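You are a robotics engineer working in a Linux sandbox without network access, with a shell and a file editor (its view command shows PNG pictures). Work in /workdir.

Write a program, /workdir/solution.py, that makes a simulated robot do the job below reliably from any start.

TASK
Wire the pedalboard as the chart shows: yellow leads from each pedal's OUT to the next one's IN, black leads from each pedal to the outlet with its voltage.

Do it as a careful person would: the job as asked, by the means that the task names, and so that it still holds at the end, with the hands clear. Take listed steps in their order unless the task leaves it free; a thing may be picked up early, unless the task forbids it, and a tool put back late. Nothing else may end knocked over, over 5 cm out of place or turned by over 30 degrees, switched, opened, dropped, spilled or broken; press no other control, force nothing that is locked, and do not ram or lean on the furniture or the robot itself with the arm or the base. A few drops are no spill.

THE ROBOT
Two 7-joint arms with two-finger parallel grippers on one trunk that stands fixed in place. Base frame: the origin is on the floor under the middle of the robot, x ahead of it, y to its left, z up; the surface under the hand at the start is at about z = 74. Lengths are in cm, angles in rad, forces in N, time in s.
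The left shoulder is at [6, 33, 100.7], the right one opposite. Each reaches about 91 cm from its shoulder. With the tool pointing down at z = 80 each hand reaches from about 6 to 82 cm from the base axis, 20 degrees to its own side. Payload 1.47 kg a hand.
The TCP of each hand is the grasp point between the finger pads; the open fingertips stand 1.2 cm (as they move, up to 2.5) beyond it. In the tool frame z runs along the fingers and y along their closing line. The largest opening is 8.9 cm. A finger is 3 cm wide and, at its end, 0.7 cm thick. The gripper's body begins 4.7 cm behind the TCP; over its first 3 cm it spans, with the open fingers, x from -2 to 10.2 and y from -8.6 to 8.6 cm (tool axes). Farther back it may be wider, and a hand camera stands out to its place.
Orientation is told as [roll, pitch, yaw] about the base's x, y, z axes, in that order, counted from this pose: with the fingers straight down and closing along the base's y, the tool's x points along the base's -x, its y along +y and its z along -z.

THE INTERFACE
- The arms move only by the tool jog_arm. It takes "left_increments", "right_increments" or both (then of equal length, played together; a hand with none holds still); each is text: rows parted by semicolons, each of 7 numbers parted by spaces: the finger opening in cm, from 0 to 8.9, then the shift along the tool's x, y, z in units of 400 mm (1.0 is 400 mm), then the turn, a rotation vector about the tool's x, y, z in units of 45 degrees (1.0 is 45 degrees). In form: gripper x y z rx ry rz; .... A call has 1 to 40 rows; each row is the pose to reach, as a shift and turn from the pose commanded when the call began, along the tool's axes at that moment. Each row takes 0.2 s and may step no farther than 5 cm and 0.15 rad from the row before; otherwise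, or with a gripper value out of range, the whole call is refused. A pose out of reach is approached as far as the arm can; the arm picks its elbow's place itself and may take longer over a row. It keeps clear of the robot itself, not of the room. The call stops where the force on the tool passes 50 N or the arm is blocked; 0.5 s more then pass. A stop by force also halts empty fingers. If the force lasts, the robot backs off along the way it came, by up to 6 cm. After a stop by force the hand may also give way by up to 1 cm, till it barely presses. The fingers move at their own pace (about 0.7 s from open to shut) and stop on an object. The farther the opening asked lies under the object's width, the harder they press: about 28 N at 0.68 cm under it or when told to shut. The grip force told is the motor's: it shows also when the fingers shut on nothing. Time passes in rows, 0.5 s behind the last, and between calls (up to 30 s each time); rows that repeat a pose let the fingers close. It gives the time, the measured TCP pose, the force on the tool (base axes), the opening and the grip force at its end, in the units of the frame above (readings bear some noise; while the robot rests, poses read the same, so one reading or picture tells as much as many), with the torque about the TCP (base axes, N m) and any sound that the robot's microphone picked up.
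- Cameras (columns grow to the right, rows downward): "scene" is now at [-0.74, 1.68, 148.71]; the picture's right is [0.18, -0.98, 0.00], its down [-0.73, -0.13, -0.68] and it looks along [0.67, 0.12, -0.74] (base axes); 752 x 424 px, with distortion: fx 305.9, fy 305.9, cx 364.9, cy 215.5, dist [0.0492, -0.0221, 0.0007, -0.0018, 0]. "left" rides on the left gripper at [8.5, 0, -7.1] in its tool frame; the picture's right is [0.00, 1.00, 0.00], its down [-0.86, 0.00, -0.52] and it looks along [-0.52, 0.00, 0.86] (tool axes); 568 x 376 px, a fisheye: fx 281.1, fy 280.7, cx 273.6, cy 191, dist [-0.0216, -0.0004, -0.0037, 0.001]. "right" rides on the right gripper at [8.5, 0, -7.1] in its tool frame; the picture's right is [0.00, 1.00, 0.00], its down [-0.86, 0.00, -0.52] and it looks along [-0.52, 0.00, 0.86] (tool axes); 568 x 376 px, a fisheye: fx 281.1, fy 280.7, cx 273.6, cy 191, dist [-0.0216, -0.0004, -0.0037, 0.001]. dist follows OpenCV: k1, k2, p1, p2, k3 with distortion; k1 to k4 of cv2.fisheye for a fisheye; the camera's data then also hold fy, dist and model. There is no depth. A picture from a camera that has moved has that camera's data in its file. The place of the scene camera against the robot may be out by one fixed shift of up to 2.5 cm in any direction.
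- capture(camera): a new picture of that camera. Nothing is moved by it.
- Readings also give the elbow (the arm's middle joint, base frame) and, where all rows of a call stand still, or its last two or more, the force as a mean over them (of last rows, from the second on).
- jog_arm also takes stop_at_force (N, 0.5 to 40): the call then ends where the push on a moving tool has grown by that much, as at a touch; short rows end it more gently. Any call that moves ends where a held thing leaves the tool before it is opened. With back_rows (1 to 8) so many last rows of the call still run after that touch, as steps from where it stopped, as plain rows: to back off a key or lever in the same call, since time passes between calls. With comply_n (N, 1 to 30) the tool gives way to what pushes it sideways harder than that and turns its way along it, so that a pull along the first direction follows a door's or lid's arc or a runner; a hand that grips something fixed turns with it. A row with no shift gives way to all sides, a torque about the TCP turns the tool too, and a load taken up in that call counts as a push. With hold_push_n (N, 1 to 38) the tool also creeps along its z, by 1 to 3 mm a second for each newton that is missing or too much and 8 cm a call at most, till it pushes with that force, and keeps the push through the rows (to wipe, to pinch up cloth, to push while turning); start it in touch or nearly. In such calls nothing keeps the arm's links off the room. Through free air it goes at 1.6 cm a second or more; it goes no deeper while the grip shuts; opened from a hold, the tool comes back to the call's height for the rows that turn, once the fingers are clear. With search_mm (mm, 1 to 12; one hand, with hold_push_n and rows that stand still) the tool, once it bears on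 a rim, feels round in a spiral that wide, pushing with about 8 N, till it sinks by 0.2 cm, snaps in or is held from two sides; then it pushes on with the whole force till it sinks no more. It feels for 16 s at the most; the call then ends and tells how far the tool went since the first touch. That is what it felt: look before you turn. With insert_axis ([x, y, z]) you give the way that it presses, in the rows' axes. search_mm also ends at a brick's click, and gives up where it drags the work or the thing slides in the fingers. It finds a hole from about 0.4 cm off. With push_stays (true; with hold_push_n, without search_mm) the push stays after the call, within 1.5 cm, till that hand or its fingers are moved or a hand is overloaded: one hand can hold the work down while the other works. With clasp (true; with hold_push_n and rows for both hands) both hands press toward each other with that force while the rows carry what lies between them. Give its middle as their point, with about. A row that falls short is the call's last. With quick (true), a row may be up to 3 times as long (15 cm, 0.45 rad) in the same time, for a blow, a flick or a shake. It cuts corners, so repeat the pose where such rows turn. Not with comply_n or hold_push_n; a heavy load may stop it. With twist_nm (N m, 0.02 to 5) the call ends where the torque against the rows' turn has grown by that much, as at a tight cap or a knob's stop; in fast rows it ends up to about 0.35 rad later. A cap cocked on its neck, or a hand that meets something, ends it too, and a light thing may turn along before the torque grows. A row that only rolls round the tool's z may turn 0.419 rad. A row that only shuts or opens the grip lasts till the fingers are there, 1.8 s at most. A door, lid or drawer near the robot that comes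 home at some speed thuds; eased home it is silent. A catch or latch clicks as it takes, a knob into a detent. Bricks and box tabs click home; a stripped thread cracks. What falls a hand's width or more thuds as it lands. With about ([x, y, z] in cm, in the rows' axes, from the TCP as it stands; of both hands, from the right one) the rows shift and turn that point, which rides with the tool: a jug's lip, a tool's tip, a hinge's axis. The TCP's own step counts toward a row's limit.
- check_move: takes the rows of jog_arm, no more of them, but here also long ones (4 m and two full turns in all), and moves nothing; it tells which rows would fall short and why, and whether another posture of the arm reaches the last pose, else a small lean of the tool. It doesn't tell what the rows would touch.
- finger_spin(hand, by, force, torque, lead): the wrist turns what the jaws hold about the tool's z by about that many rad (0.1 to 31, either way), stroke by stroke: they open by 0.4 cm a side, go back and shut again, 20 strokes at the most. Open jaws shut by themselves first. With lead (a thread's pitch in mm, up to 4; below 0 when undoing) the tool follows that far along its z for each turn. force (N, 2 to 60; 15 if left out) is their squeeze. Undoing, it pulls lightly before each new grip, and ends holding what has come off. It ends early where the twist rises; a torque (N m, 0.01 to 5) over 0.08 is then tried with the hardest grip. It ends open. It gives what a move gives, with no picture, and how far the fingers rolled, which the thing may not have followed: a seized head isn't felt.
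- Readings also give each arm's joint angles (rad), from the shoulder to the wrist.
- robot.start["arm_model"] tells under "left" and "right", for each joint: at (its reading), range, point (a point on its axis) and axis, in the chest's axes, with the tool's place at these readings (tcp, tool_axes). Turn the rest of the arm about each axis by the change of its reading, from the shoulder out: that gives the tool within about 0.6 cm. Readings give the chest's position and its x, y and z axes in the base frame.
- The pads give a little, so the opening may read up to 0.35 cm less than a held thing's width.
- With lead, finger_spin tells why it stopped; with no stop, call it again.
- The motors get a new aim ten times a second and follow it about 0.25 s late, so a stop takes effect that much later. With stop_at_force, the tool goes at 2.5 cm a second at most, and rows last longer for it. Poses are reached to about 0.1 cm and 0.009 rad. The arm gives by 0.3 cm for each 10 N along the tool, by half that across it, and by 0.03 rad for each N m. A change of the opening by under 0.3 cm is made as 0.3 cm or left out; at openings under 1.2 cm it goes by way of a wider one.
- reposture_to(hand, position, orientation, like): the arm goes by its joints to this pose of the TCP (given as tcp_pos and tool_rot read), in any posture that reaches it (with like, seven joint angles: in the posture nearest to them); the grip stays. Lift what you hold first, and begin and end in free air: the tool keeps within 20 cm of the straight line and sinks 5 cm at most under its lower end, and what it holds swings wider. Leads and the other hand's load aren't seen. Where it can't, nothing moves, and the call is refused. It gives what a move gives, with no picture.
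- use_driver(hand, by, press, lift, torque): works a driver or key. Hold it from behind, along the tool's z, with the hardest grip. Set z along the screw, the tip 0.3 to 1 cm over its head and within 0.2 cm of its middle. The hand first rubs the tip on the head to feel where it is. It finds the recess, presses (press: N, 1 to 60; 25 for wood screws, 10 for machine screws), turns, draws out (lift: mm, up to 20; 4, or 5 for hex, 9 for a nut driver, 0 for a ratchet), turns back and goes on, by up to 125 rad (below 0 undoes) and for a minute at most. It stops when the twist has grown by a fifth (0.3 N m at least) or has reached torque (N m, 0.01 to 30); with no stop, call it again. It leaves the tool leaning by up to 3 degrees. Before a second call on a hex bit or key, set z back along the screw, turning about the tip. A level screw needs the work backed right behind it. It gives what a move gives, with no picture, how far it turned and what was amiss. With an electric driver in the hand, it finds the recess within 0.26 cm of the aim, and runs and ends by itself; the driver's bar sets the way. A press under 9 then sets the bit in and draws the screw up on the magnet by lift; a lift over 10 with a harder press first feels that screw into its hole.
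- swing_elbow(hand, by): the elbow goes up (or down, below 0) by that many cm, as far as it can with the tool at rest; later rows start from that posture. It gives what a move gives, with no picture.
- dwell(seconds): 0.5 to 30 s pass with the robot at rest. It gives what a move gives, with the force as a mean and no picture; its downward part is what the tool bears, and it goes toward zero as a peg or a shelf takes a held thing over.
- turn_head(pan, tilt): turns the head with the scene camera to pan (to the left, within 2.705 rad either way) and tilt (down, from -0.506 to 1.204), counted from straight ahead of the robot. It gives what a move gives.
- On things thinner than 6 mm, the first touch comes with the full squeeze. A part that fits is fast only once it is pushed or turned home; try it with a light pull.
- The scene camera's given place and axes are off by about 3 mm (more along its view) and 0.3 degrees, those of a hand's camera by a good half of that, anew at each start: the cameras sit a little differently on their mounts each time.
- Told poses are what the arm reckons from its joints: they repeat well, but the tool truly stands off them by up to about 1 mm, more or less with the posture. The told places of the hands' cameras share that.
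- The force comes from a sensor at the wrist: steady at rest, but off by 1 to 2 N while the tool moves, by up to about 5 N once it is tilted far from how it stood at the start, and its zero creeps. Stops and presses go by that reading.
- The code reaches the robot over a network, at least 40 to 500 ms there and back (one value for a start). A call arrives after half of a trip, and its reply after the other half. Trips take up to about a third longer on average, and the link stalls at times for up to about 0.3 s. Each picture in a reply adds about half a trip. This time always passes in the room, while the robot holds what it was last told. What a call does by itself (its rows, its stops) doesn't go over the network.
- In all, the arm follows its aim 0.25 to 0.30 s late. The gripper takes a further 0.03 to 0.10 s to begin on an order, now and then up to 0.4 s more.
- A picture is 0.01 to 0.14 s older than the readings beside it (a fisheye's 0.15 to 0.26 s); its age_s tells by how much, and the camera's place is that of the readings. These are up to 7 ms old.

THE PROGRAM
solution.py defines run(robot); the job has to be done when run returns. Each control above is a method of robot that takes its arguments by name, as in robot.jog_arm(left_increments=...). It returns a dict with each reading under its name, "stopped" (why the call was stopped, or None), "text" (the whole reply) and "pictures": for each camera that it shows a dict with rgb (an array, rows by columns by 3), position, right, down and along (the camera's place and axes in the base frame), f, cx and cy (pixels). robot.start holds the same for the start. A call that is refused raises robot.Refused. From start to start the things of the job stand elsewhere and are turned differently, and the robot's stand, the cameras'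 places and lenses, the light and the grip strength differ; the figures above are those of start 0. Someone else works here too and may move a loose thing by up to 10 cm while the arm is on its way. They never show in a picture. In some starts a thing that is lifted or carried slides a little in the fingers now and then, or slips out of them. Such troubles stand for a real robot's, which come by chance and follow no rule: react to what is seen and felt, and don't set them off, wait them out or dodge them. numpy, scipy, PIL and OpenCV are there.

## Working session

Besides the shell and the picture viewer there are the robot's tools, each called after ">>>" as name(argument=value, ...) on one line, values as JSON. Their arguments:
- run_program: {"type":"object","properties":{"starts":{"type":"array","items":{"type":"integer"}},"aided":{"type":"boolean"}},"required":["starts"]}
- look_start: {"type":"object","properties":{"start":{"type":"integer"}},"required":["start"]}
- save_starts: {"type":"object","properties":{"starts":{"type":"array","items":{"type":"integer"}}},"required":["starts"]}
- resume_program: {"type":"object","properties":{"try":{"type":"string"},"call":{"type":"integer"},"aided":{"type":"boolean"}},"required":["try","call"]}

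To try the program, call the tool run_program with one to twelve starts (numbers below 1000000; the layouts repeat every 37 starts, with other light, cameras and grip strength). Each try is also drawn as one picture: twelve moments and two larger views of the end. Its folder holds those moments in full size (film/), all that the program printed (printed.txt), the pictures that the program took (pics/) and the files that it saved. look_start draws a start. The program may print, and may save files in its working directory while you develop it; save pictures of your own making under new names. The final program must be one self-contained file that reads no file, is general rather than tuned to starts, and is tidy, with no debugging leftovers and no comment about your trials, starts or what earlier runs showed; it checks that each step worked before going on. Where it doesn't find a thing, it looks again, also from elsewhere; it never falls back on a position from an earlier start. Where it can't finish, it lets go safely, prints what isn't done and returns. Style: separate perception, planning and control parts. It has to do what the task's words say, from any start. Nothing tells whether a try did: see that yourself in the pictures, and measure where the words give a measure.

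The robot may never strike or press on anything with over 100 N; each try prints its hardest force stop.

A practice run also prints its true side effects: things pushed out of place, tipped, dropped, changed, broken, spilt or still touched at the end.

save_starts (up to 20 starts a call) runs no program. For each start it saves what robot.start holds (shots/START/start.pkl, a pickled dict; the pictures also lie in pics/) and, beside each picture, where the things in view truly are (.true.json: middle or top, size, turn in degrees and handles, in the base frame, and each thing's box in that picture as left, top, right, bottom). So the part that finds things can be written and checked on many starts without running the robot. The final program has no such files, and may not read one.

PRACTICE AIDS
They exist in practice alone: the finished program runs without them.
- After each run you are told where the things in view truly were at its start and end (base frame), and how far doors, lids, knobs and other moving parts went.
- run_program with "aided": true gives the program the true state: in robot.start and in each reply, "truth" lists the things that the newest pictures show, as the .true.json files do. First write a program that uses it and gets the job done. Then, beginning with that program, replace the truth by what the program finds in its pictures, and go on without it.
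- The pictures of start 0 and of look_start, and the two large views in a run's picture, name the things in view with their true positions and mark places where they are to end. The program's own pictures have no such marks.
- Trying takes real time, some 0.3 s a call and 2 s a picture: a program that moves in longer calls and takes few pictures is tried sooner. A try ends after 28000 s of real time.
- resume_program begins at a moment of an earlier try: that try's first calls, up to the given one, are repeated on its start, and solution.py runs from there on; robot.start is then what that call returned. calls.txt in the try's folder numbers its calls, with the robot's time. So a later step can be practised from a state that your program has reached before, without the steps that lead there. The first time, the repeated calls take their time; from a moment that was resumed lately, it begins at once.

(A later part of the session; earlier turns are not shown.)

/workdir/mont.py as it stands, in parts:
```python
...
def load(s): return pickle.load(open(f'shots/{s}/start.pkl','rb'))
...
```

View /workdir/v/s0_scene.png

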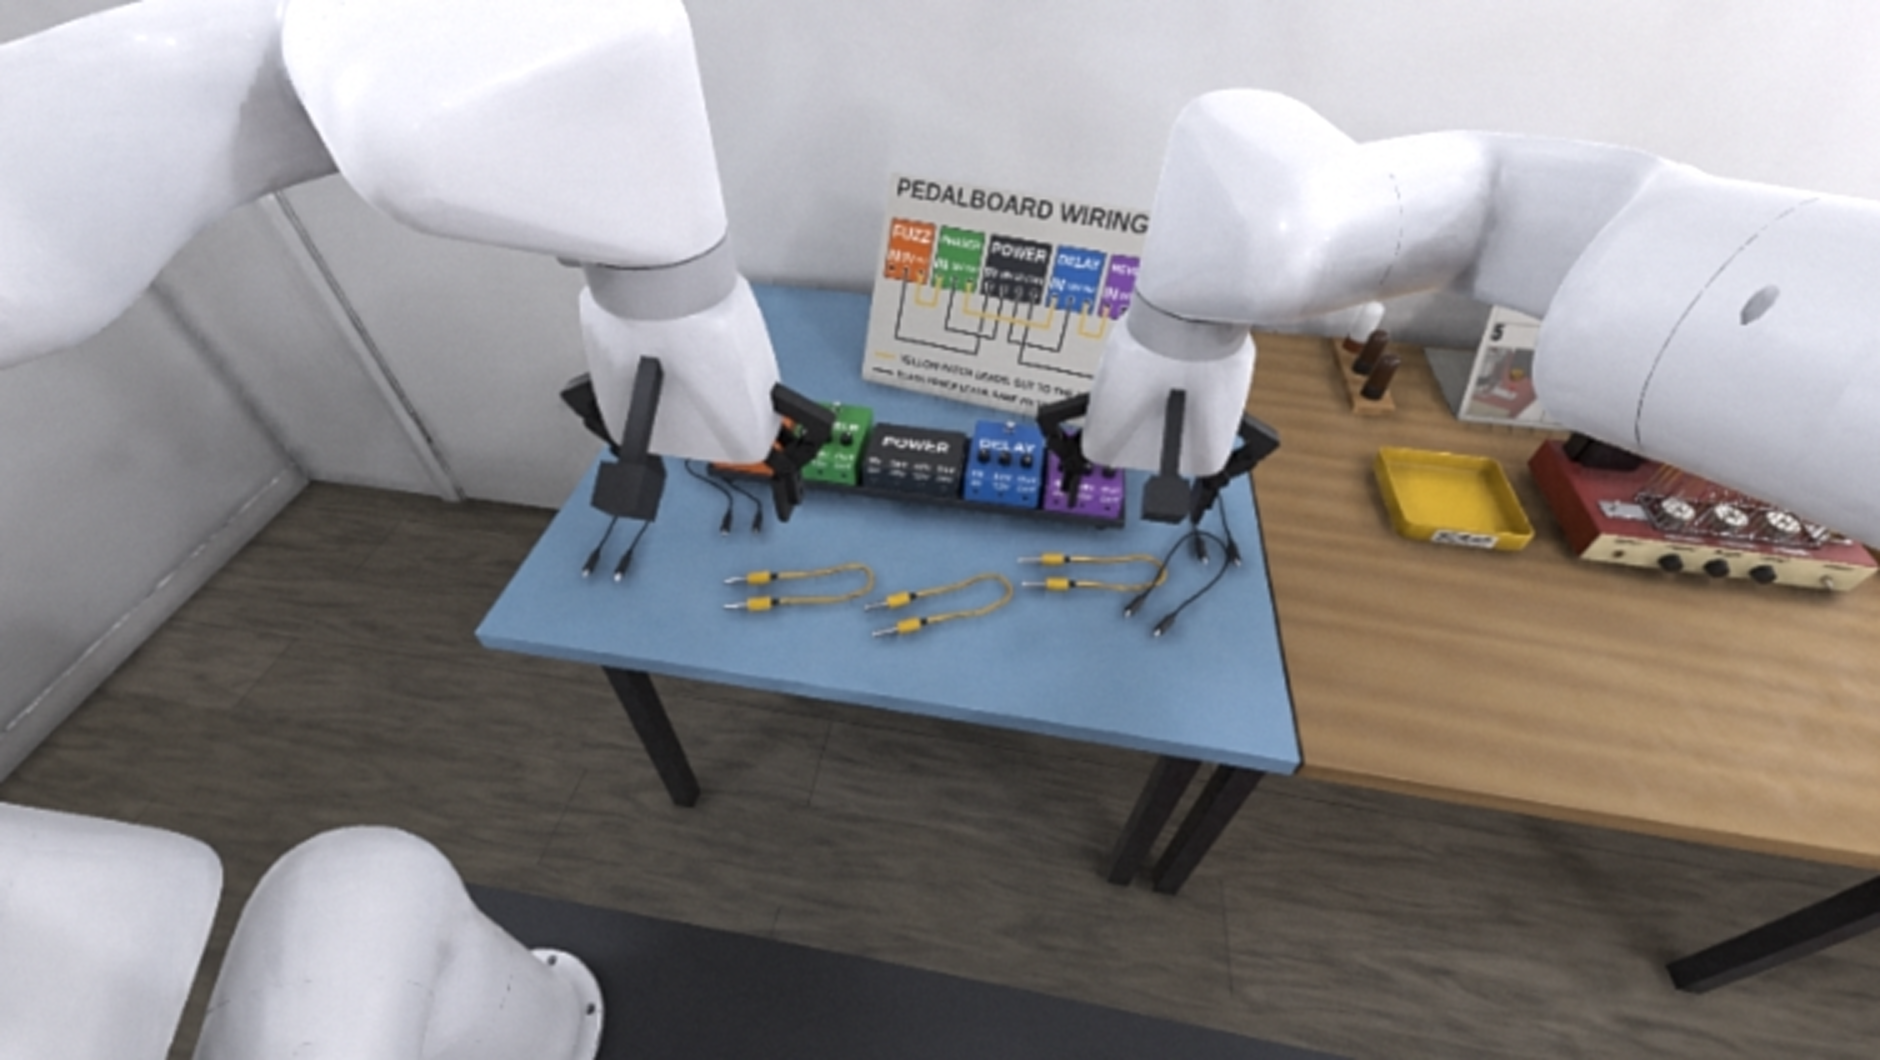

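View /workdir/v/s0_right.png

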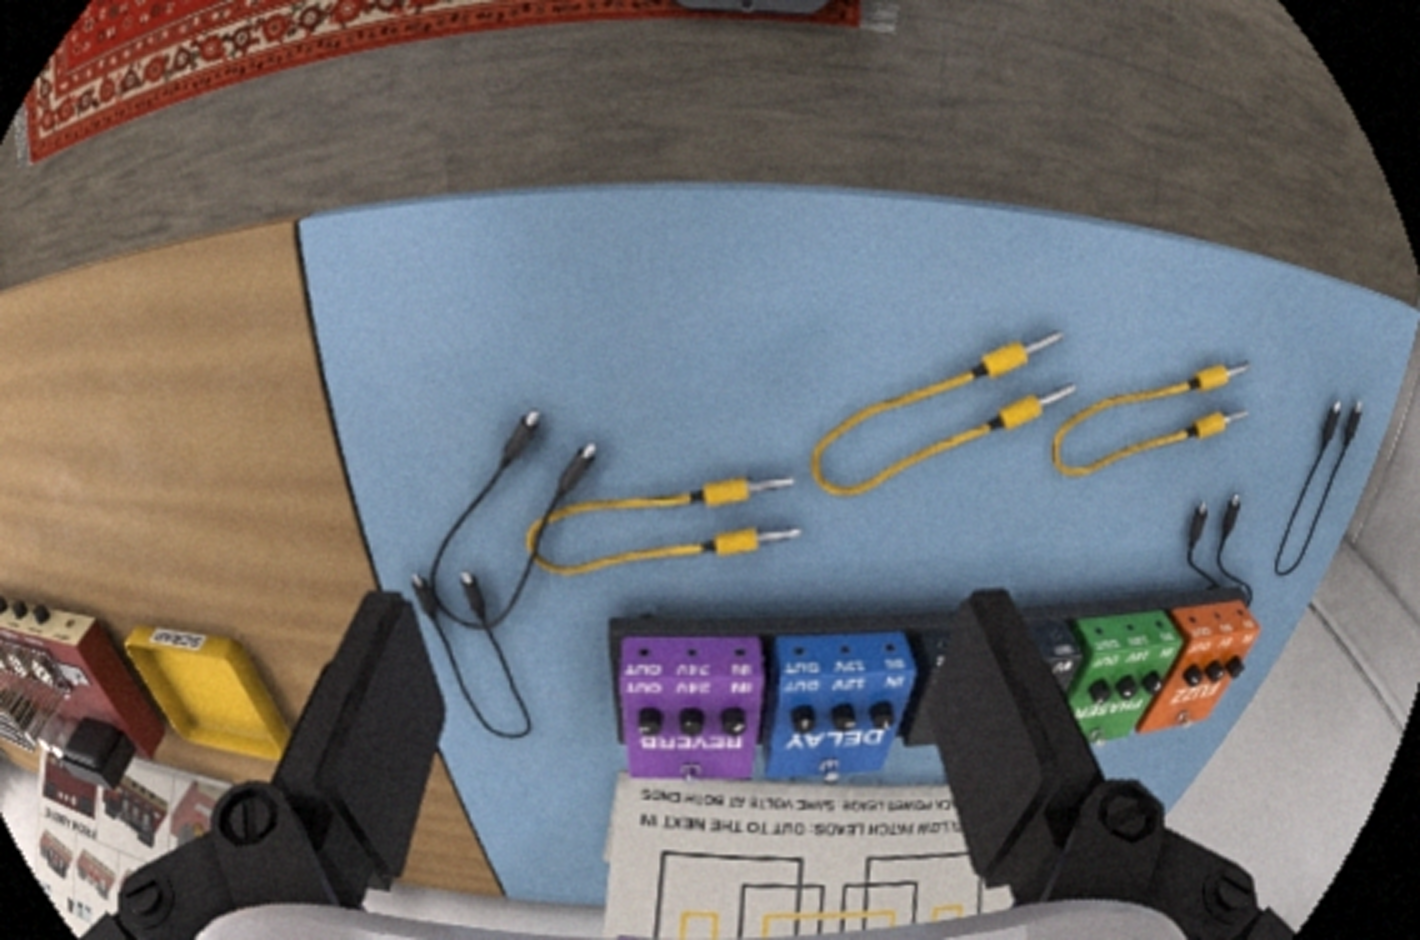

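View /workdir/v/m0.png

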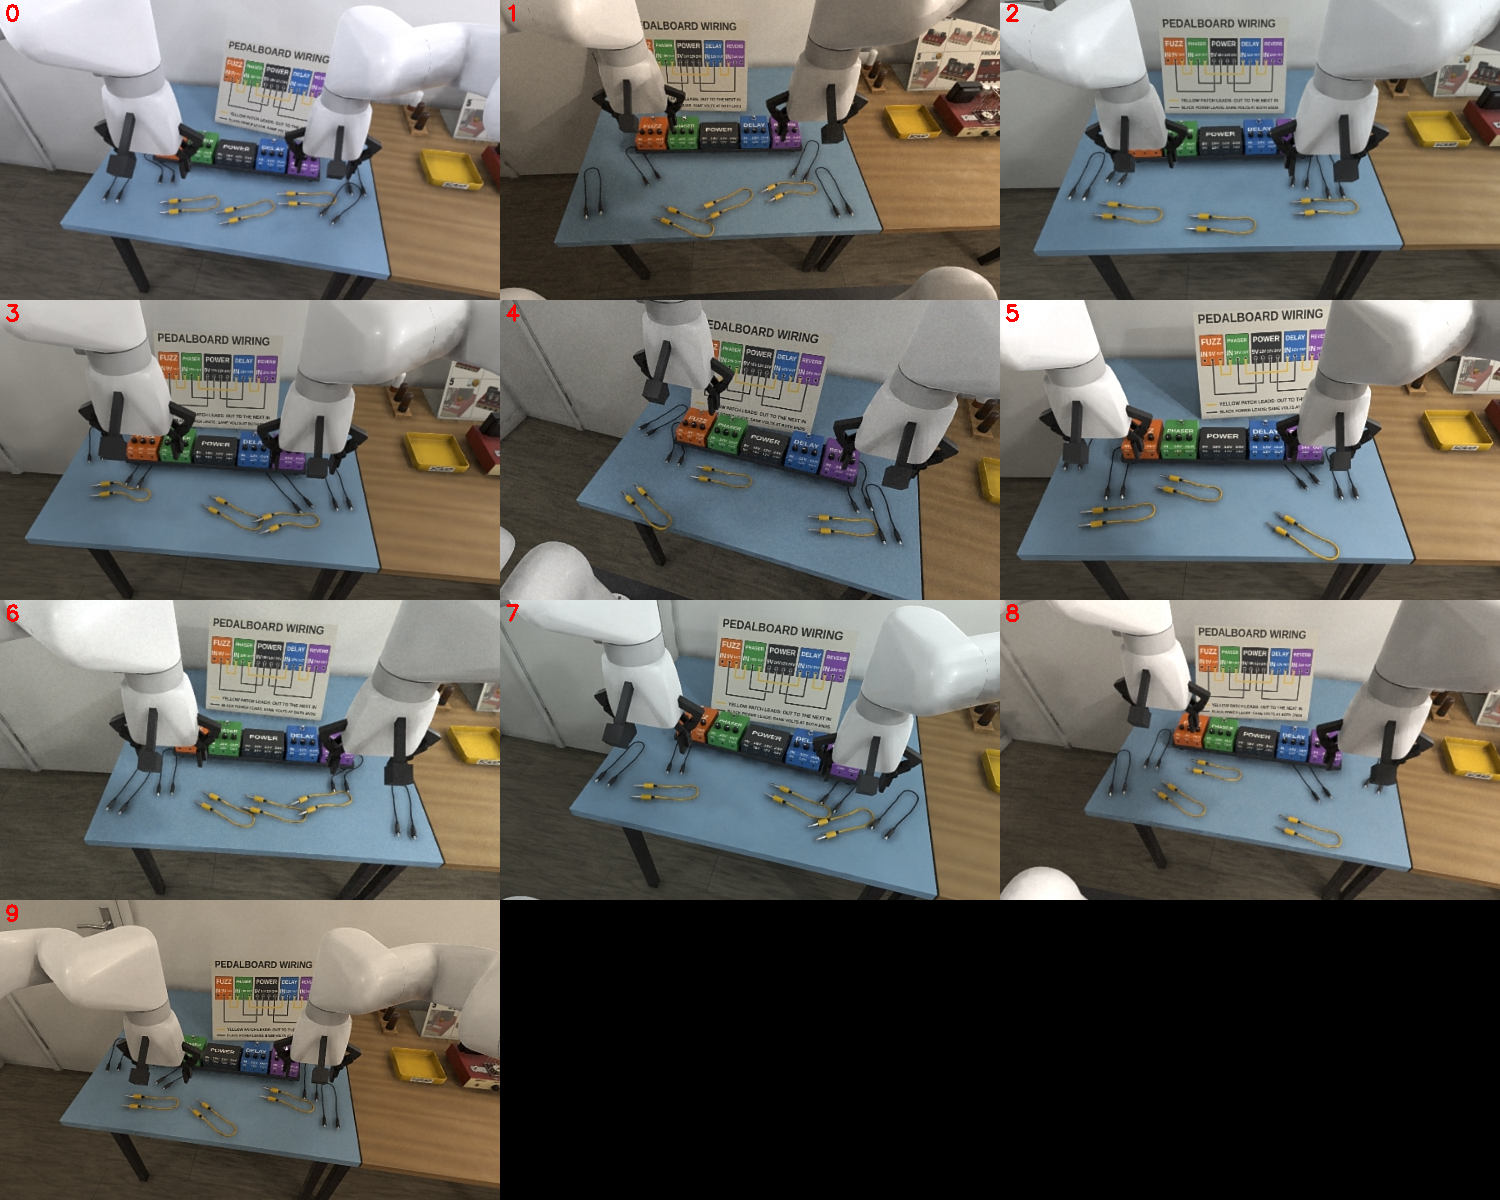

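View /workdir/v/m1.png

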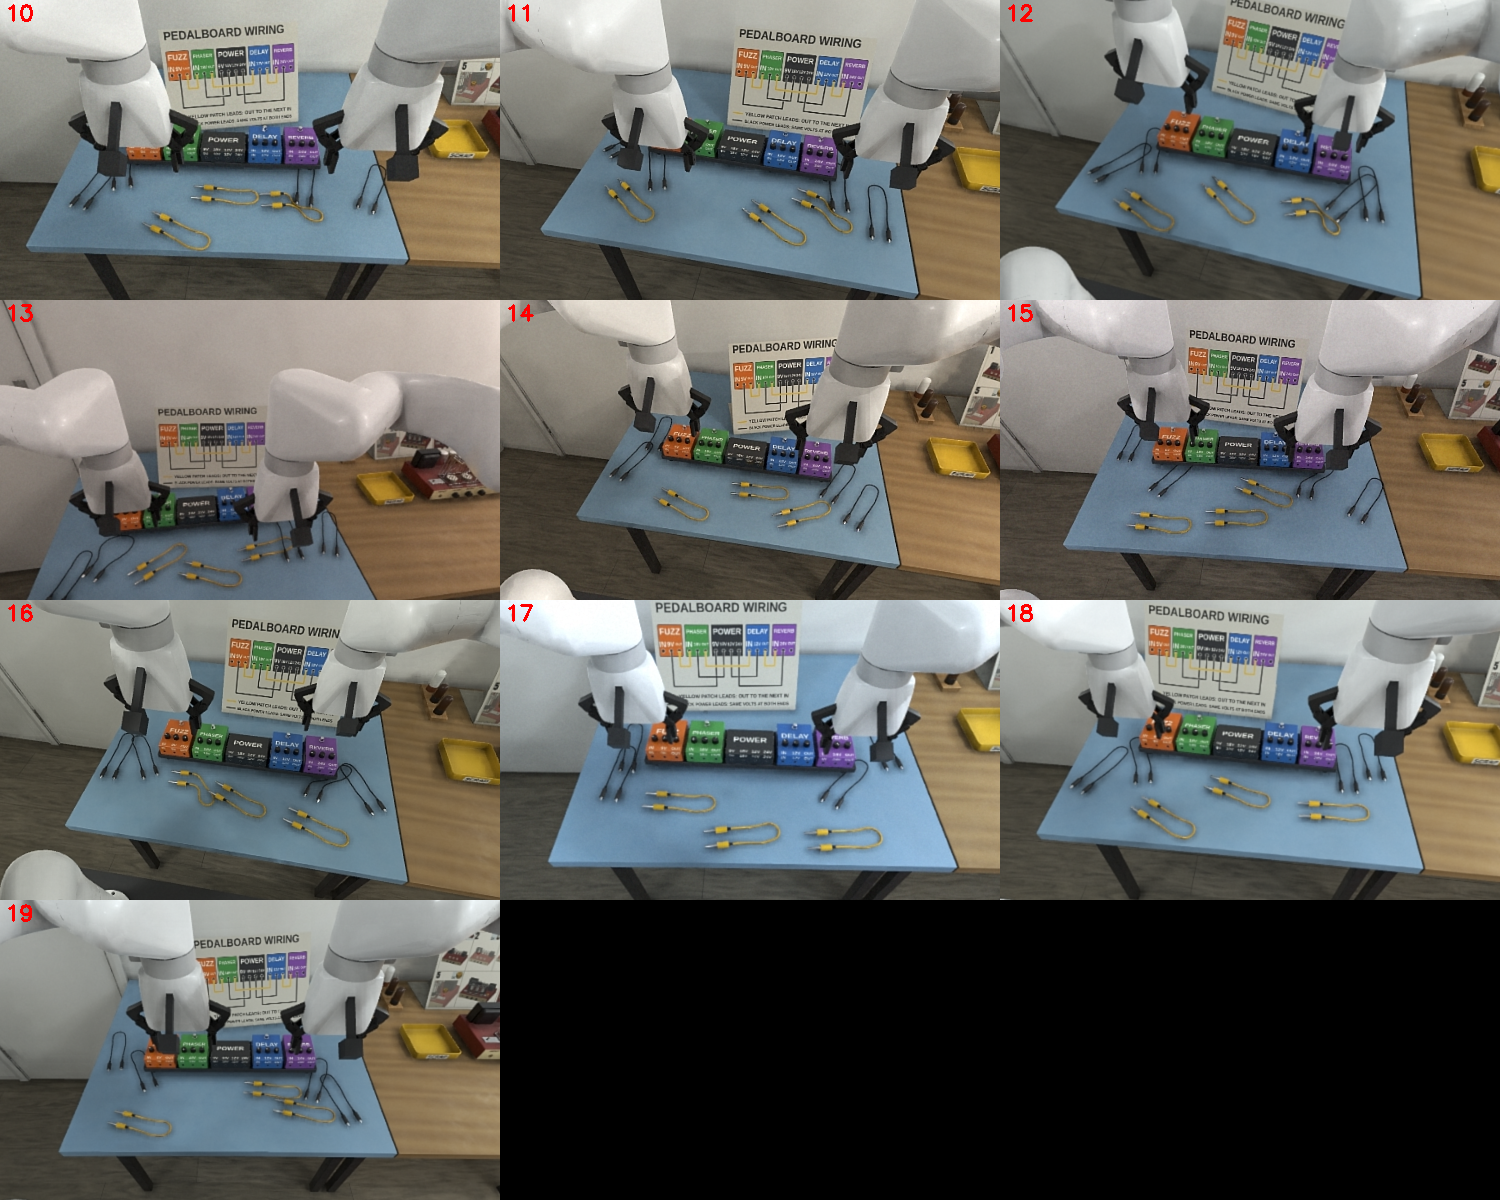

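View /workdir/v/m2.png

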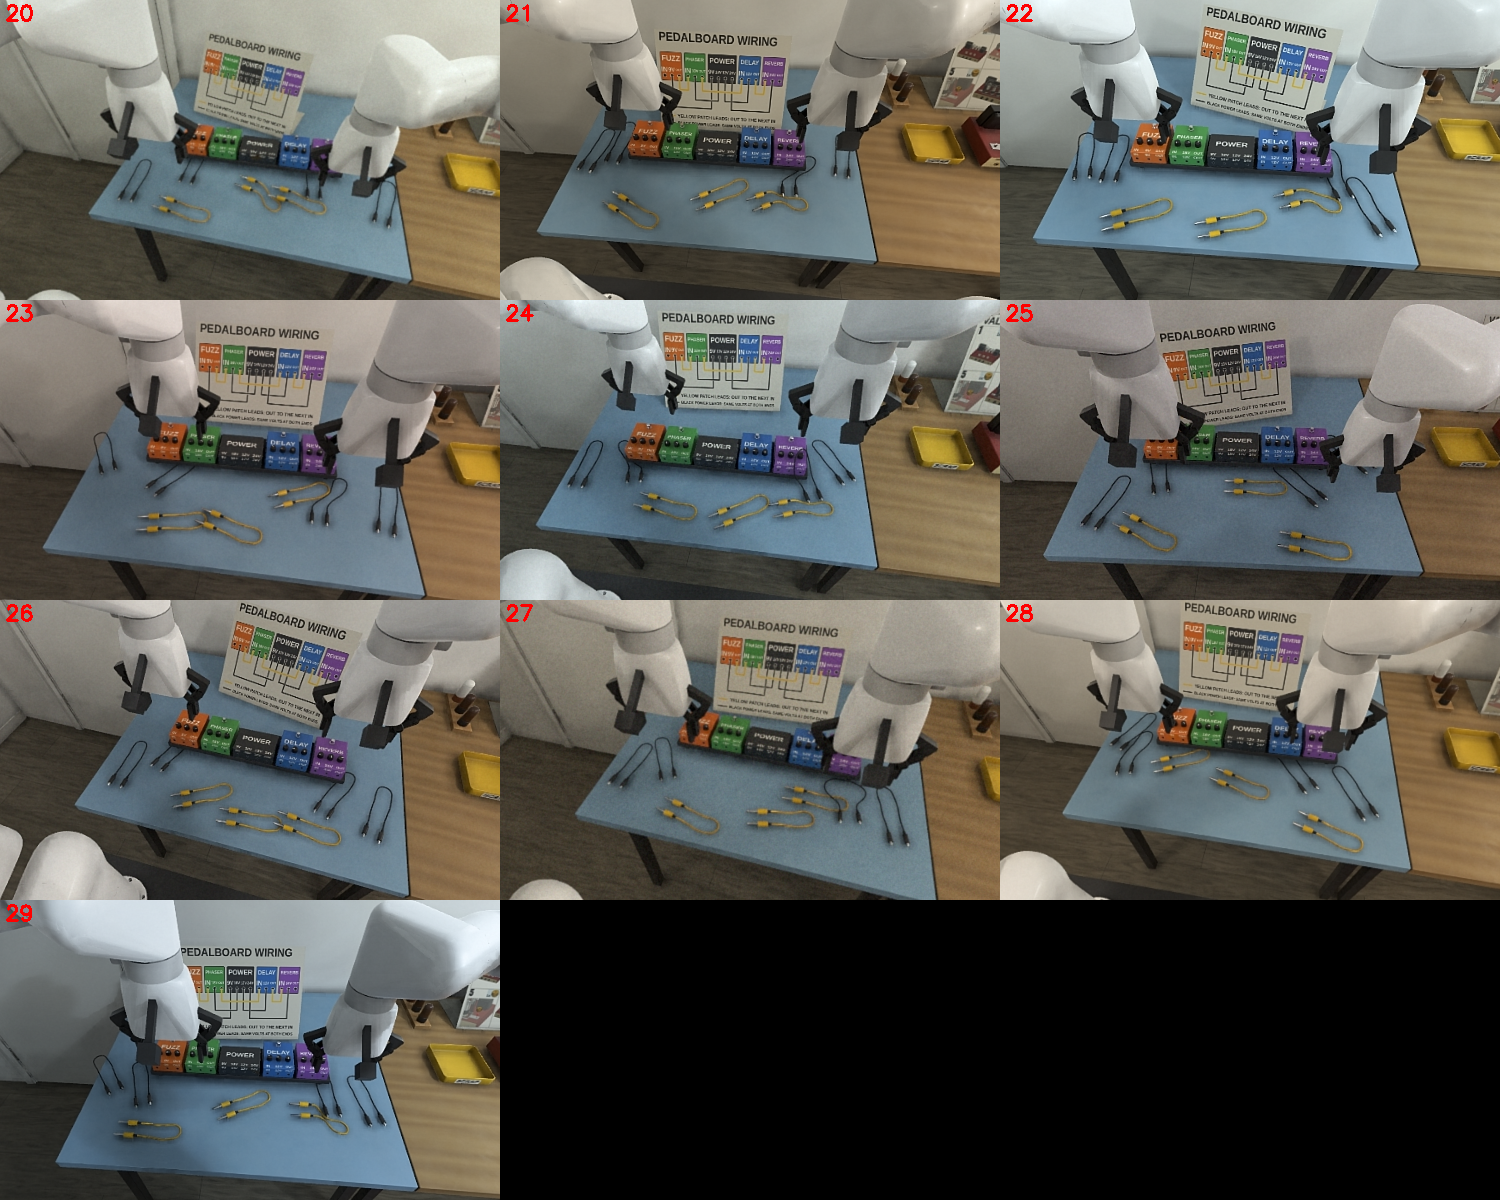

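View /workdir/v/m3.png

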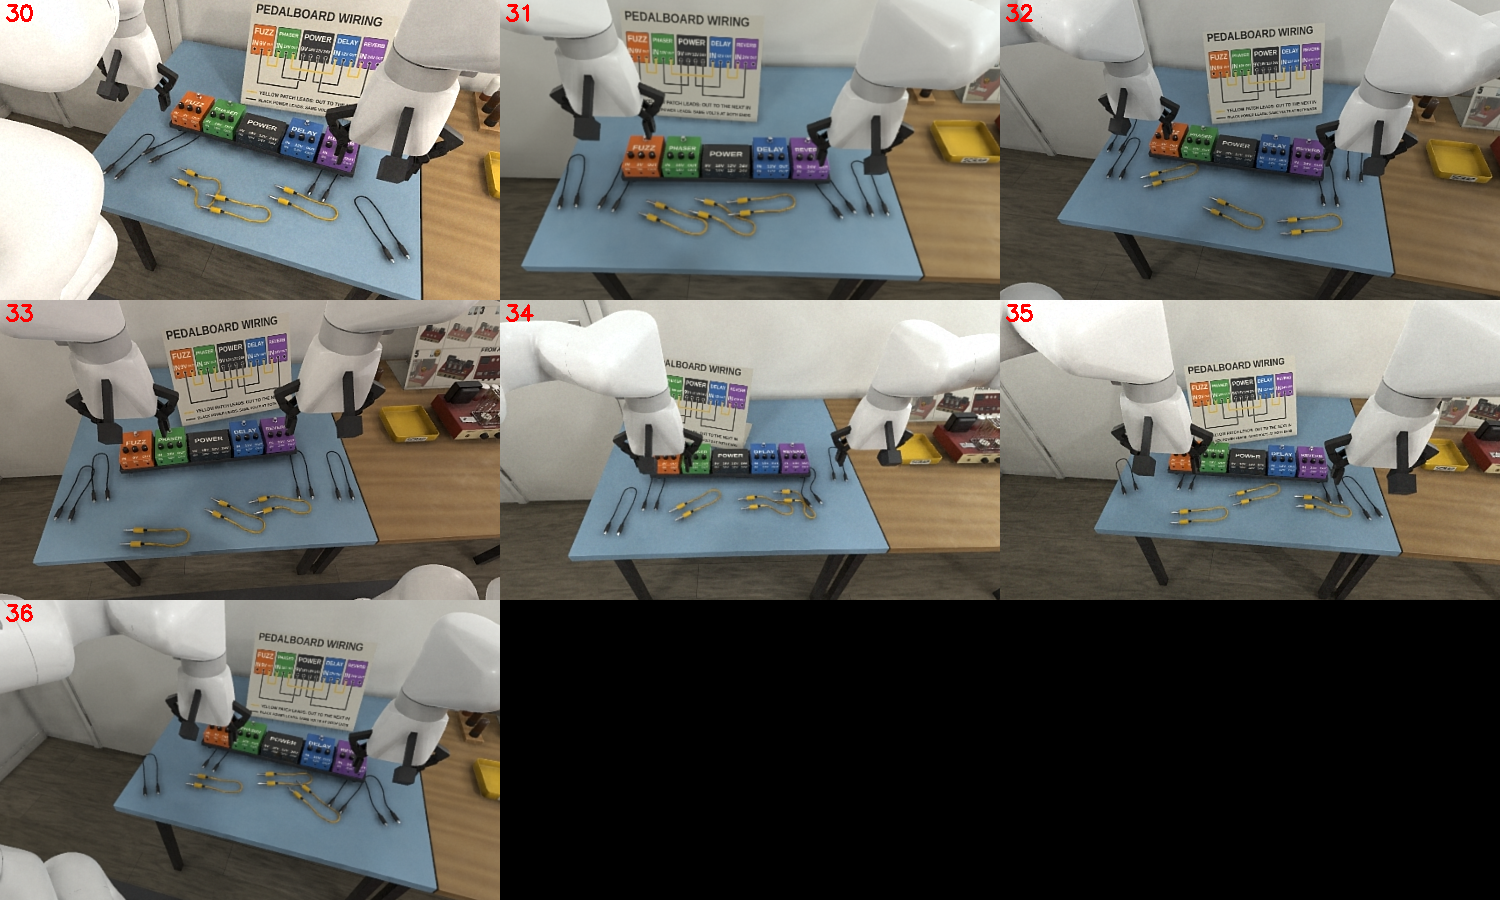

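```bash
cd /workdir; cat > stats.py <<'E'
import json, pickle, numpy as np
names=set()
for s in range(37):
    th={}
    for c in ['scene','left','right']:
        for t in json.load(open(f'shots/{s}/pics/000_{c}.true.json'))['things']:
            th[(t['name'],tuple(t['centre']))]=t
            names.add(t['name'])
    st=pickle.load(open(f'shots/{s}/start.pkl','rb'))
    pp=[k[1] for k in th if k[0]=='patch plug']; pw=[k[1] for k in th if k[0]=='power plug']
    print(s,'z',pp[0][2],'patch',' '.join(f'{p[0]:.0f},{p[1]:.0f}' for p in sorted(pp,key=lambda p:-p[1])),'| pow',' '.join(f'{p[0]:.0f},{p[1]:.0f}' for p in sorted(pw,key=lambda p:-p[1])),'| chest',st['chest position'], [k for k in th if 'plug' not in k[0] and 'lead' not in k[0]], 'zmax',max(p[2] for p in pp),max(p[2] for p in pw))
print(names)
for s in range(0,37,4):
    st=pickle.load(open(f'shots/{s}/start.pkl','rb'))
    p=st['pictures']
    print(s,st['left_tcp_pos'],st['right_tcp_pos'],st['left_tool_rot'],st['head pan, tilt'],p['scene']['f'],p['left']['f'],p['right']['f'],p['left']['cx'],p['left']['cy'],p['left']['dist'],p['left']['rgb'].shape, st['left_joint angles'],st['right_joint angles'])
E
python3 stats.py
```

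```text
0 z 74.7 patch 54,30 51,29 54,12 50,11 64,-5 60,-6 | pow 54,50 54,46 63,36 64,32 | chest [0.01, -0.02, 100.7] [] zmax 74.7 74.6
1 z 74.7 patch 37,20 41,18 41,8 38,6 47,-12 43,-14 | pow 41,42 42,39 51,27 53,23 | chest [0.0, 0.01, 100.69] [] zmax 74.7 74.6
2 z 74.7 patch 51,34 55,33 47,9 51,9 55,-19 51,-20 | pow 59,45 59,41 66,36 64,32 | chest [0.01, 0.0, 100.69] [] zmax 74.7 74.6
3 z 74.7 patch 56,45 52,44 50,12 54,10 48,-4 45,-5 | pow 66,53 68,50 58,38 58,34 | chest [-0.01, -0.0, 100.69] [] zmax 74.8 74.6
4 z 74.7 patch 36,45 40,43 53,29 49,28 47,-7 43,-8 | pow 64,55 62,51 54,41 54,37 | chest [-0.01, -0.0, 100.71] [] zmax 74.7 74.6
5 z 74.7 patch 48,34 45,34 56,17 60,16 44,-12 47,-14 | pow 64,46 64,42 54,32 55,28 | chest [0.0, -0.01, 100.71] [] zmax 74.7 74.6
6 z 74.7 patch 49,14 53,12 49,0 53,-0 53,-13 49,-15 | pow 48,40 47,36 54,28 54,24 | chest [-0.0, -0.01, 100.7] [] zmax 74.8 74.6
7 z 74.7 patch 54,42 50,42 59,7 63,6 54,-6 50,-8 | pow 54,56 53,52 62,39 62,35 | chest [-0.0, -0.0, 100.69] [] zmax 74.7 74.6
8 z 74.7 patch 46,34 50,32 57,26 61,26 41,-5 45,-6 | pow 45,49 46,45 57,42 58,38 | chest [0.0, 0.01, 100.69] [] zmax 74.7 74.6
9 z 74.7 patch 54,44 50,44 51,23 54,21 60,-0 64,-1 | pow 66,59 67,56 62,38 60,35 | chest [0.01, -0.01, 100.72] [] zmax 74.7 74.6
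10 z 74.7 patch 48,24 51,22 58,13 62,12 60,-6 56,-6 | pow 56,47 54,43 62,38 63,34 | chest [-0.02, 0.01, 100.7] [] zmax 74.7 74.6
11 z 74.7 patch 56,46 59,44 55,7 59,5 62,-6 66,-7 | pow 73,55 70,51 60,37 62,33 | chest [0.0, -0.02, 100.71] [] zmax 74.7 74.6
12 z 74.7 patch 36,42 40,40 47,21 50,19 49,-1 46,-3 | pow 45,55 43,52 50,42 51,38 | chest [-0.02, -0.0, 100.71] [] zmax 74.7 74.6
13 z 74.7 patch 56,21 53,19 52,6 55,5 59,-12 55,-12 | pow 49,43 48,39 58,35 56,32 | chest [0.01, 0.01, 100.7] [] zmax 74.7 74.6
14 z 74.7 patch 45,30 49,29 56,7 52,7 47,-6 44,-8 | pow 54,50 53,46 68,43 68,38 | chest [-0.01, -0.0, 100.7] [] zmax 74.7 74.6
15 z 74.7 patch 38,30 42,30 45,8 41,8 53,1 57,-1 | pow 65,44 65,40 53,29 51,26 | chest [-0.0, 0.02, 100.69] [] zmax 74.7 74.6
16 z 74.7 patch 49,27 45,27 43,14 46,13 37,-9 41,-10 | pow 45,51 45,47 47,39 49,35 | chest [-0.02, -0.0, 100.69] [] zmax 74.7 74.6
17 z 74.7 patch 46,22 50,22 40,6 36,6 40,-18 36,-18 | pow 50,36 59,33 50,32 59,30 | chest [0.01, 0.01, 100.7] [] zmax 74.7 74.6
18 z 74.7 patch 45,30 48,29 54,13 58,12 52,-13 48,-13 | pow 53,50 51,46 56,35 57,31 | chest [0.01, -0.02, 100.71] [] zmax 74.7 74.6
19 z 74.7 patch 40,35 43,34 51,-4 55,-5 44,-13 48,-14 | pow 62,44 63,40 53,31 55,27 | chest [-0.0, -0.01, 100.7] [] zmax 74.7 74.6
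20 z 74.7 patch 48,38 52,38 62,15 66,14 60,4 64,3 | pow 50,52 50,48 61,36 61,32 | chest [-0.0, 0.0, 100.71] [] zmax 74.7 74.6
21 z 74.7 patch 36,41 39,40 42,16 38,14 43,-0 40,-2 | pow 50,56 49,52 54,48 53,44 | chest [0.01, 0.01, 100.7] [] zmax 74.7 74.6
22 z 74.7 patch 44,37 41,35 44,12 40,11 54,-7 51,-9 | pow 57,51 58,47 57,43 57,39 | chest [-0.01, 0.01, 100.71] [] zmax 74.7 74.6
23 z 74.7 patch 44,30 40,29 43,15 47,14 56,-3 52,-5 | pow 58,49 60,46 54,33 52,30 | chest [-0.0, -0.02, 100.71] [] zmax 74.8 74.6
24 z 74.7 patch 36,31 40,30 36,10 33,8 42,-7 38,-9 | pow 42,55 42,51 45,39 46,35 | chest [0.01, -0.0, 100.68] [] zmax 74.7 74.6
25 z 74.7 patch 45,32 48,30 58,3 62,3 41,-12 45,-12 | pow 47,42 46,38 58,26 59,22 | chest [-0.02, 0.0, 100.7] [] zmax 74.7 74.6
26 z 74.7 patch 38,30 35,28 37,15 33,15 36,-1 40,-1 | pow 37,53 37,49 47,43 46,39 | chest [0.01, -0.03, 100.69] [] zmax 74.8 74.6
27 z 74.7 patch 43,35 47,34 50,11 46,10 56,2 60,2 | pow 50,55 50,51 55,42 57,38 | chest [-0.01, 0.01, 100.7] [] zmax 74.7 74.6
28 z 74.7 patch 54,33 51,31 49,14 53,12 38,-12 42,-13 | pow 59,50 58,46 49,45 49,41 | chest [0.02, -0.0, 100.7] [] zmax 74.7 74.6
29 z 74.7 patch 40,33 44,33 52,8 49,6 54,-16 50,-16 | pow 55,43 58,40 52,34 53,30 | chest [-0.01, 0.01, 100.7] [] zmax 74.7 74.6
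30 z 74.7 patch 50,35 54,34 48,24 44,23 52,7 56,7 | pow 48,56 47,52 58,48 55,45 | chest [-0.01, -0.0, 100.69] [] zmax 74.8 74.6
31 z 74.7 patch 45,22 49,21 46,9 50,8 51,-0 47,-1 | pow 49,46 50,42 49,35 48,31 | chest [0.01, -0.0, 100.69] [] zmax 74.7 74.6
32 z 74.7 patch 56,38 53,36 46,16 50,15 47,-6 43,-7 | pow 66,56 66,52 55,51 55,47 | chest [-0.01, -0.01, 100.7] [] zmax 74.7 74.6
33 z 74.7 patch 30,24 34,24 38,2 41,0 41,-12 37,-12 | pow 41,46 40,42 46,37 46,34 | chest [0.0, -0.02, 100.69] [] zmax 74.7 74.6
34 z 74.7 patch 58,15 54,13 61,-8 57,-8 64,-20 60,-20 | pow 50,35 50,31 59,26 59,22 | chest [-0.01, -0.01, 100.71] [] zmax 74.7 74.6
35 z 74.7 patch 50,24 46,23 59,6 55,4 59,-16 55,-16 | pow 57,45 59,42 61,26 61,22 | chest [-0.0, 0.01, 100.7] [] zmax 74.7 74.6
36 z 74.7 patch 55,33 51,32 62,11 58,10 56,1 60,-2 | pow 44,47 46,43 61,32 60,28 | chest [0.0, -0.01, 100.7] [] zmax 74.7 74.6
{'patch plug', 'power plug', 'patch lead', 'power lead'}
0 [33.88, 19.73, 111.31] [45.26, -9.71, 104.76] [0.002, 0.002, 0.002] [0.176, 0.829] 305.9 281.1 281.1 273.6 191.0 [-0.0216 -0.0004 -0.0037  0.001 ] (376, 568, 3) [1.176, -0.658, -0.476, 2.117, -0.284, 1.625, -2.367] [0.459, -0.079, 0.073, 1.897, 0.005, 1.325, -2.611]
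4 [39.85, 23.51, 111.18] [37.72, -10.5, 107.47] [0.0, -0.004, 0.0] [0.309, 0.941] 307.8 281.1 281.1 273.6 191.0 [-0.0216 -0.0004 -0.0037  0.001 ] (376, 568, 3) [1.482, -0.719, -0.782, 2.0, -0.487, 1.681, -2.36] [0.824, -0.311, -0.175, 2.044, -0.054, 1.405, -2.475]
8 [40.59, 22.33, 109.72] [36.86, -13.24, 108.71] [0.0, 0.0, 0.003] [0.192, 0.925] 290.1 281.1 281.1 273.6 191.0 [-0.0216 -0.0004 -0.0037  0.001 ] (376, 568, 3) [1.48, -0.674, -0.808, 2.021, -0.468, 1.618, -2.367] [0.993, -0.405, -0.335, 2.068, -0.131, 1.459, -2.445]
12 [39.11, 24.71, 110.48] [45.88, -5.95, 102.2] [0.0, 0.0, 0.0] [0.251, 0.923] 327.2 281.1 281.1 273.6 191.0 [-0.0216 -0.0004 -0.0037  0.001 ] (376, 568, 3) [0.915, -0.531, -0.482, 2.072, -0.237, 1.552, -2.646] [0.52, 0.012, 0.077, 1.868, -0.002, 1.262, -2.545]
16 [34.07, 19.32, 111.65] [45.07, -10.59, 105.33] [0.0, 0.0, 0.0] [0.168, 0.976] 284.4 281.1 281.1 273.6 191.0 [-0.0216 -0.0004 -0.0037  0.001 ] (376, 568, 3) [1.112, -0.623, -0.435, 2.101, -0.248, 1.616, -2.403] [0.527, -0.099, -0.005, 1.902, 0.0, 1.339, -2.62]
20 [37.17, 27.59, 109.7] [45.29, -9.44, 101.4] [0.002, 0.0, 0.0] [0.227, 0.852] 296.6 281.1 281.1 273.6 191.0 [-0.0216 -0.0004 -0.0037  0.001 ] (376, 568, 3) [1.414, -0.894, -0.726, 2.122, -0.553, 1.742, -2.339] [0.534, -0.065, 0.005, 1.977, 0.0, 1.229, -2.602]
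24 [47.04, 25.4, 102.62] [37.27, -12.23, 109.37] [0.0, 0.0, 0.002] [0.129, 0.979] 285.8 281.1 281.1 273.6 191.0 [-0.0216 -0.0004 -0.0037  0.001 ] (376, 568, 3) [1.312, -0.401, -0.965, 2.077, -0.339, 1.316, -2.667] [1.045, -0.375, -0.367, 2.021, -0.133, 1.473, -2.424]
28 [38.98, 24.94, 105.69] [38.24, -8.4, 107.89] [0.002, -0.002, 0.002] [0.176, 0.951] 302.6 281.1 281.1 273.6 191.0 [-0.0216 -0.0004 -0.0037  0.001 ] (376, 568, 3) [1.419, -0.81, -0.799, 2.197, -0.548, 1.576, -2.34] [0.806, -0.25, -0.133, 1.979, -0.033, 1.41, -2.459]
32 [48.1, 30.11, 101.76] [44.01, -14.41, 103.92] [0.0, -0.002, 0.0] [0.18, 0.895] 299.0 281.1 281.1 273.6 191.0 [-0.0216 -0.0004 -0.0037  0.001 ] (376, 568, 3) [1.314, -0.447, -1.059, 2.079, -0.4, 1.312, -2.735] [1.454, -0.316, -0.874, 2.028, -0.248, 1.326, -2.473]
36 [40.96, 21.54, 106.78] [44.01, -14.31, 103.3] [0.0, 0.0, 0.001] [0.283, 0.883] 290.1 281.1 281.1 273.6 191.0 [-0.0216 -0.0004 -0.0037  0.001 ] (376, 568, 3) [0.649, -0.393, -0.271, 2.122, -0.103, 1.4, -2.724] [1.456, -0.309, -0.878, 2.042, -0.244, 1.309, -2.475]
```

```bash
cd /workdir; mkdir -p dev; cat > dev/base.py <<'E'
import pickle, time
import cv2
import numpy as np
from scipy.spatial.transform import Rotation as Rot

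R0 = np.diag([-1.0, 1.0, -1.0])
def rot_of(rpy): return Rot.from_euler('xyz', rpy).as_matrix() @ R0
def aim(yaw=0, pitch=0, roll=0): return rot_of([roll, pitch, yaw])

class Bot:
    def __init__(s, robot):
        s.r = robot; s.last = dict(robot.start); s.grip = {h: min(8.9, robot.start[h+'_finger_gap']) for h in ('left','right')}
        s.shots=[]
    def note(s, rep):
        s.last.update(rep); return rep
    def pose(s, h): return np.array(s.last[h+'_tcp_pos'], float), rot_of(s.last[h+'_tool_rot'])
    def rows(s, h, way, grip=None, step=3.0, astep=0.12):
        p0, r0 = s.pose(h)
        g = s.grip[h] if grip is None else grip
        s.grip[h] = g
        out=[]; p, r = p0, r0
        for q, m in way:
            q=np.array(q,float)
            if m is None: m=r
            rv = Rot.from_matrix(r.T@m).as_rotvec()
            n = int(max(1, np.ceil(np.linalg.norm(q-p)/step), np.ceil(np.linalg.norm(rv)/astep)))
            for k in range(1,n+1):
                pk = p+(q-p)*k/n; rk = r@Rot.from_rotvec(rv*k/n).as_matrix()
                d = r0.T@(pk-p0)/40; w = Rot.from_matrix(r0.T@rk).as_rotvec()/(np.pi/4)
                out.append(f'{g:.2f} '+' '.join(f'{v:.6f}' for v in (*d,*w)))
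            p, r = q, m
        return out
    def go(s, h, way, grip=None, step=3.0, astep=0.12, hold=0, **kw):
        rows = s.rows(h, way, grip, step, astep)
        rows += [rows[-1]]*hold
        t=time.time()
        rep = s.note(s.r.jog_arm(**{h+'_increments': '; '.join(rows)}, **kw))
        print('go',h,len(rows),'t',rep['t'],rep[h+'_tcp_pos'],rep[h+'_tool_rot'],'F',rep[h+'_force'],'gap',rep[h+'_finger_gap'],rep['stopped'],'pics',list(rep.get('pictures',{})),'real %.1f'%(time.time()-t))
        return rep
    def shot(s, cam, tag=''):
        rep = s.note(s.r.capture(camera=cam))
        p = dict(rep['pictures'][cam]); p['tag']=tag; p['cam']=cam
        p['state']={k:v for k,v in s.last.items() if k not in('pictures','arm_model')}
        s.shots.append(p)
        return p
    def dump(s):
        pickle.dump(s.shots, open('shots.pkl','wb'))
E
cat > dev/e1.py <<'E'
def run(robot):
    b=Bot(robot)
    try:
        rep=b.go('left',[([35,45,110],aim())])
        print(rep['text'])
        b.go('right',[([40,-35,110],aim())])
        b.shot('scene')
        for y in (-8,10,28):
            b.go('right',[([58,y,90],aim())]); b.shot('right')
            b.go('right',[([62,y,83],aim(0,-0.5))]); b.shot('right')
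            b.go('right',[([70,y,92],aim(0,0))]); b.shot('right')
        b.go('right',[([58,10,95],aim(0,0))])
        b.go('right',[([75,10,95],aim(0,-1.0))]); b.shot('right')
        b.go('right',[([58,10,95],aim(0,0))],grip=1.4,hold=3); b.shot('right')
        b.shot('scene')
        b.go('right',[([50,-20,90],aim(0,0))],grip=3)
        b.shot('scene')
    finally:
        b.dump()
E
cat dev/base.py dev/e1.py > solution.py
```

```text
(no output)
```

>>> run_program(starts=[0])

```text
start 0: the program ran to its end; ended at 32 s after 29 calls; force stops 0; side effects: none; picture: runs/003_start0/film.png
truly, at the start (base frame, cm): patch lead middle [55.6, 20.5, 74.3]; patch plug middle [50.6, 28.7, 74.7], turned -2.0 degrees; patch plug middle [54.4, 30.0, 74.7], turned -14.0 degrees; patch lead middle [56.6, 3.3, 74.3]; patch plug middle [50.4, 10.6, 74.7], turned 7.0 degrees; patch plug middle [53.9, 12.5, 74.7], turned -4.0 degrees; patch lead middle [63.9, -14.8, 74.3]; patch plug middle [60.0, -6.1, 74.7], turned -15.0 degrees; patch plug middle [63.9, -5.3, 74.7], turned -29.0 degrees; power lead middle [63.6, 48.9, 74.3]; power plug middle [53.9, 46.3, 74.6], turned 76.0 degrees; power plug middle [53.6, 50.3, 74.6], turned -22.0 degrees; power lead middle [70.7, 39.8, 74.2]; power plug middle [63.8, 32.2, 74.6], turned 95.0 degrees; power plug middle [63.1, 36.2, 74.6], turned -74.0 degrees; power lead middle [65.8, -23.4, 74.6]
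truly, at the end (base frame, cm): patch lead middle [55.6, 20.5, 74.3]; patch plug middle [50.6, 28.7, 74.7], turned -2.0 degrees; patch plug middle [54.4, 30.0, 74.7], turned -14.0 degrees; patch lead middle [56.6, 3.3, 74.3]; patch plug middle [50.4, 10.6, 74.7], turned 7.0 degrees; patch plug middle [53.9, 12.5, 74.7], turned -4.0 degrees; patch lead middle [63.9, -14.8, 74.3]; patch plug middle [60.0, -6.1, 74.7], turned -15.0 degrees; patch plug middle [63.9, -5.3, 74.7], turned -29.0 degrees; power lead middle [63.6, 48.9, 74.3]; power plug middle [53.9, 46.3, 74.6], turned 76.0 degrees; power plug middle [53.6, 50.3, 74.6], turned -22.0 degrees; power lead middle [70.7, 39.8, 74.2]; power plug middle [63.8, 32.2, 74.6], turned 95.0 degrees; power plug middle [63.1, 36.2, 74.6], turned -74.0 degrees; power lead middle [65.8, -23.4, 74.6]
go left 9 t 2.4 [35.0, 44.98, 109.97] [-0.002, 0.0, 0.002] F [-0.1, -0.1, 0.2] gap 8.87 None pics [] real 2.6
t: 2.4
left_tcp_pos: [35.0, 44.98, 109.97]
left_tool_rot: [-0.002, 0.0, 0.002]
left_force: [-0.1, -0.1, 0.2]
left_torque: [0.0, -0.02, 0.0]
left_finger_gap: 8.87
left_gripper_force: 0.1
left_joint angles: [0.974, -0.984, -0.744, 2.105, -0.62, 1.819, -2.812]
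left_elbow: [-3.59, 53.41, 120.08]
right_tcp_pos: [45.26, -9.72, 104.76]
right_tool_rot: [0.0, 0.0, 0.0]
right_force: [0.0, 0.1, 0.1]
right_torque: [-0.02, 0.0, 0.0]
right_finger_gap: 8.87
right_gripper_force: 0.1
right_joint angles: [0.459, -0.079, 0.073, 1.895, 0.005, 1.325, -2.611]
right_elbow: [8.53, -31.41, 130.31]
left joints allow a turn about the tool's z of: [1.047, -6.283]
chest position: [0.01, -0.03, 100.7]
chest axes: [[1.0, 0.0, 0.0], [0.0, 1.0, 0.0001], [0.0, -0.0001, 1.0]]
head pan, tilt: [0.176, 0.829]
go right 9 t 4.8 [39.97, -35.01, 109.98] [0.0, 0.0, 0.0] F [-0.1, 0.5, 0.0] gap 8.87 None pics [] real 2.4
go right 13 t 8.3 [58.03, -8.03, 89.96] [-0.001, 0.002, 0.0] F [0.0, 0.1, -0.2] gap 8.87 None pics [] real 3.4
go right 5 t 10.3 [62.01, -8.03, 83.1] [0.0, -0.499, 0.0] F [0.2, -0.4, 0.0] gap 8.87 None pics [] real 1.9
go right 5 t 12.2 [69.9, -7.98, 91.99] [0.005, 0.0, 0.0] F [0.1, 0.3, -0.1] gap 8.87 None pics [] real 2.0
go right 8 t 14.6 [58.21, 9.91, 89.88] [-0.005, -0.003, -0.002] F [0.2, -0.3, 0.3] gap 8.87 None pics [] real 2.3
go right 5 t 16.4 [61.95, 10.09, 82.99] [-0.004, -0.496, -0.002] F [-0.1, -0.4, 0.1] gap 8.87 None pics [] real 1.9
go right 5 t 17.9 [67.08, 10.0, 88.89] [0.002, -0.178, 0.005] F [0.0, 0.0, 0.1] gap 8.87 None pics [] real 1.8
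go right 7 t 18.9 [66.5, 10.9, 88.95] [0.0, -0.171, 0.005] F [-0.1, 0.0, 0.0] gap 8.87 None pics [] real 1.2
go right 7 t 20.2 [64.59, 17.32, 86.71] [0.007, -0.297, 0.002] F [0.2, 0.2, 0.2] gap 8.87 None pics [] real 1.5
go right 5 t 21.2 [64.52, 17.36, 86.73] [0.007, -0.295, 0.002] F [0.1, 0.1, 0.1] gap 8.87 None pics [] real 1.0
go right 5 t 23.0 [58.02, 9.91, 94.96] [0.0, 0.0, -0.005] F [0.1, 0.0, -0.1] gap 8.87 None pics [] real 2.0
go right 9 t 25.5 [74.99, 10.13, 94.99] [0.006, -1.002, 0.003] F [-0.2, -0.7, 0.1] gap 8.87 None pics [] real 3.5
go right 12 t 28.7 [57.92, 10.05, 95.05] [-0.002, 0.002, 0.0] F [0.0, 0.4, 0.0] gap 1.36 None pics [] real 3.3
go right 11 t 31.8 [49.97, -19.96, 90.03] [0.0, 0.002, 0.002] F [0.1, 0.0, 0.1] gap 2.96 None pics [] real 3.1
```

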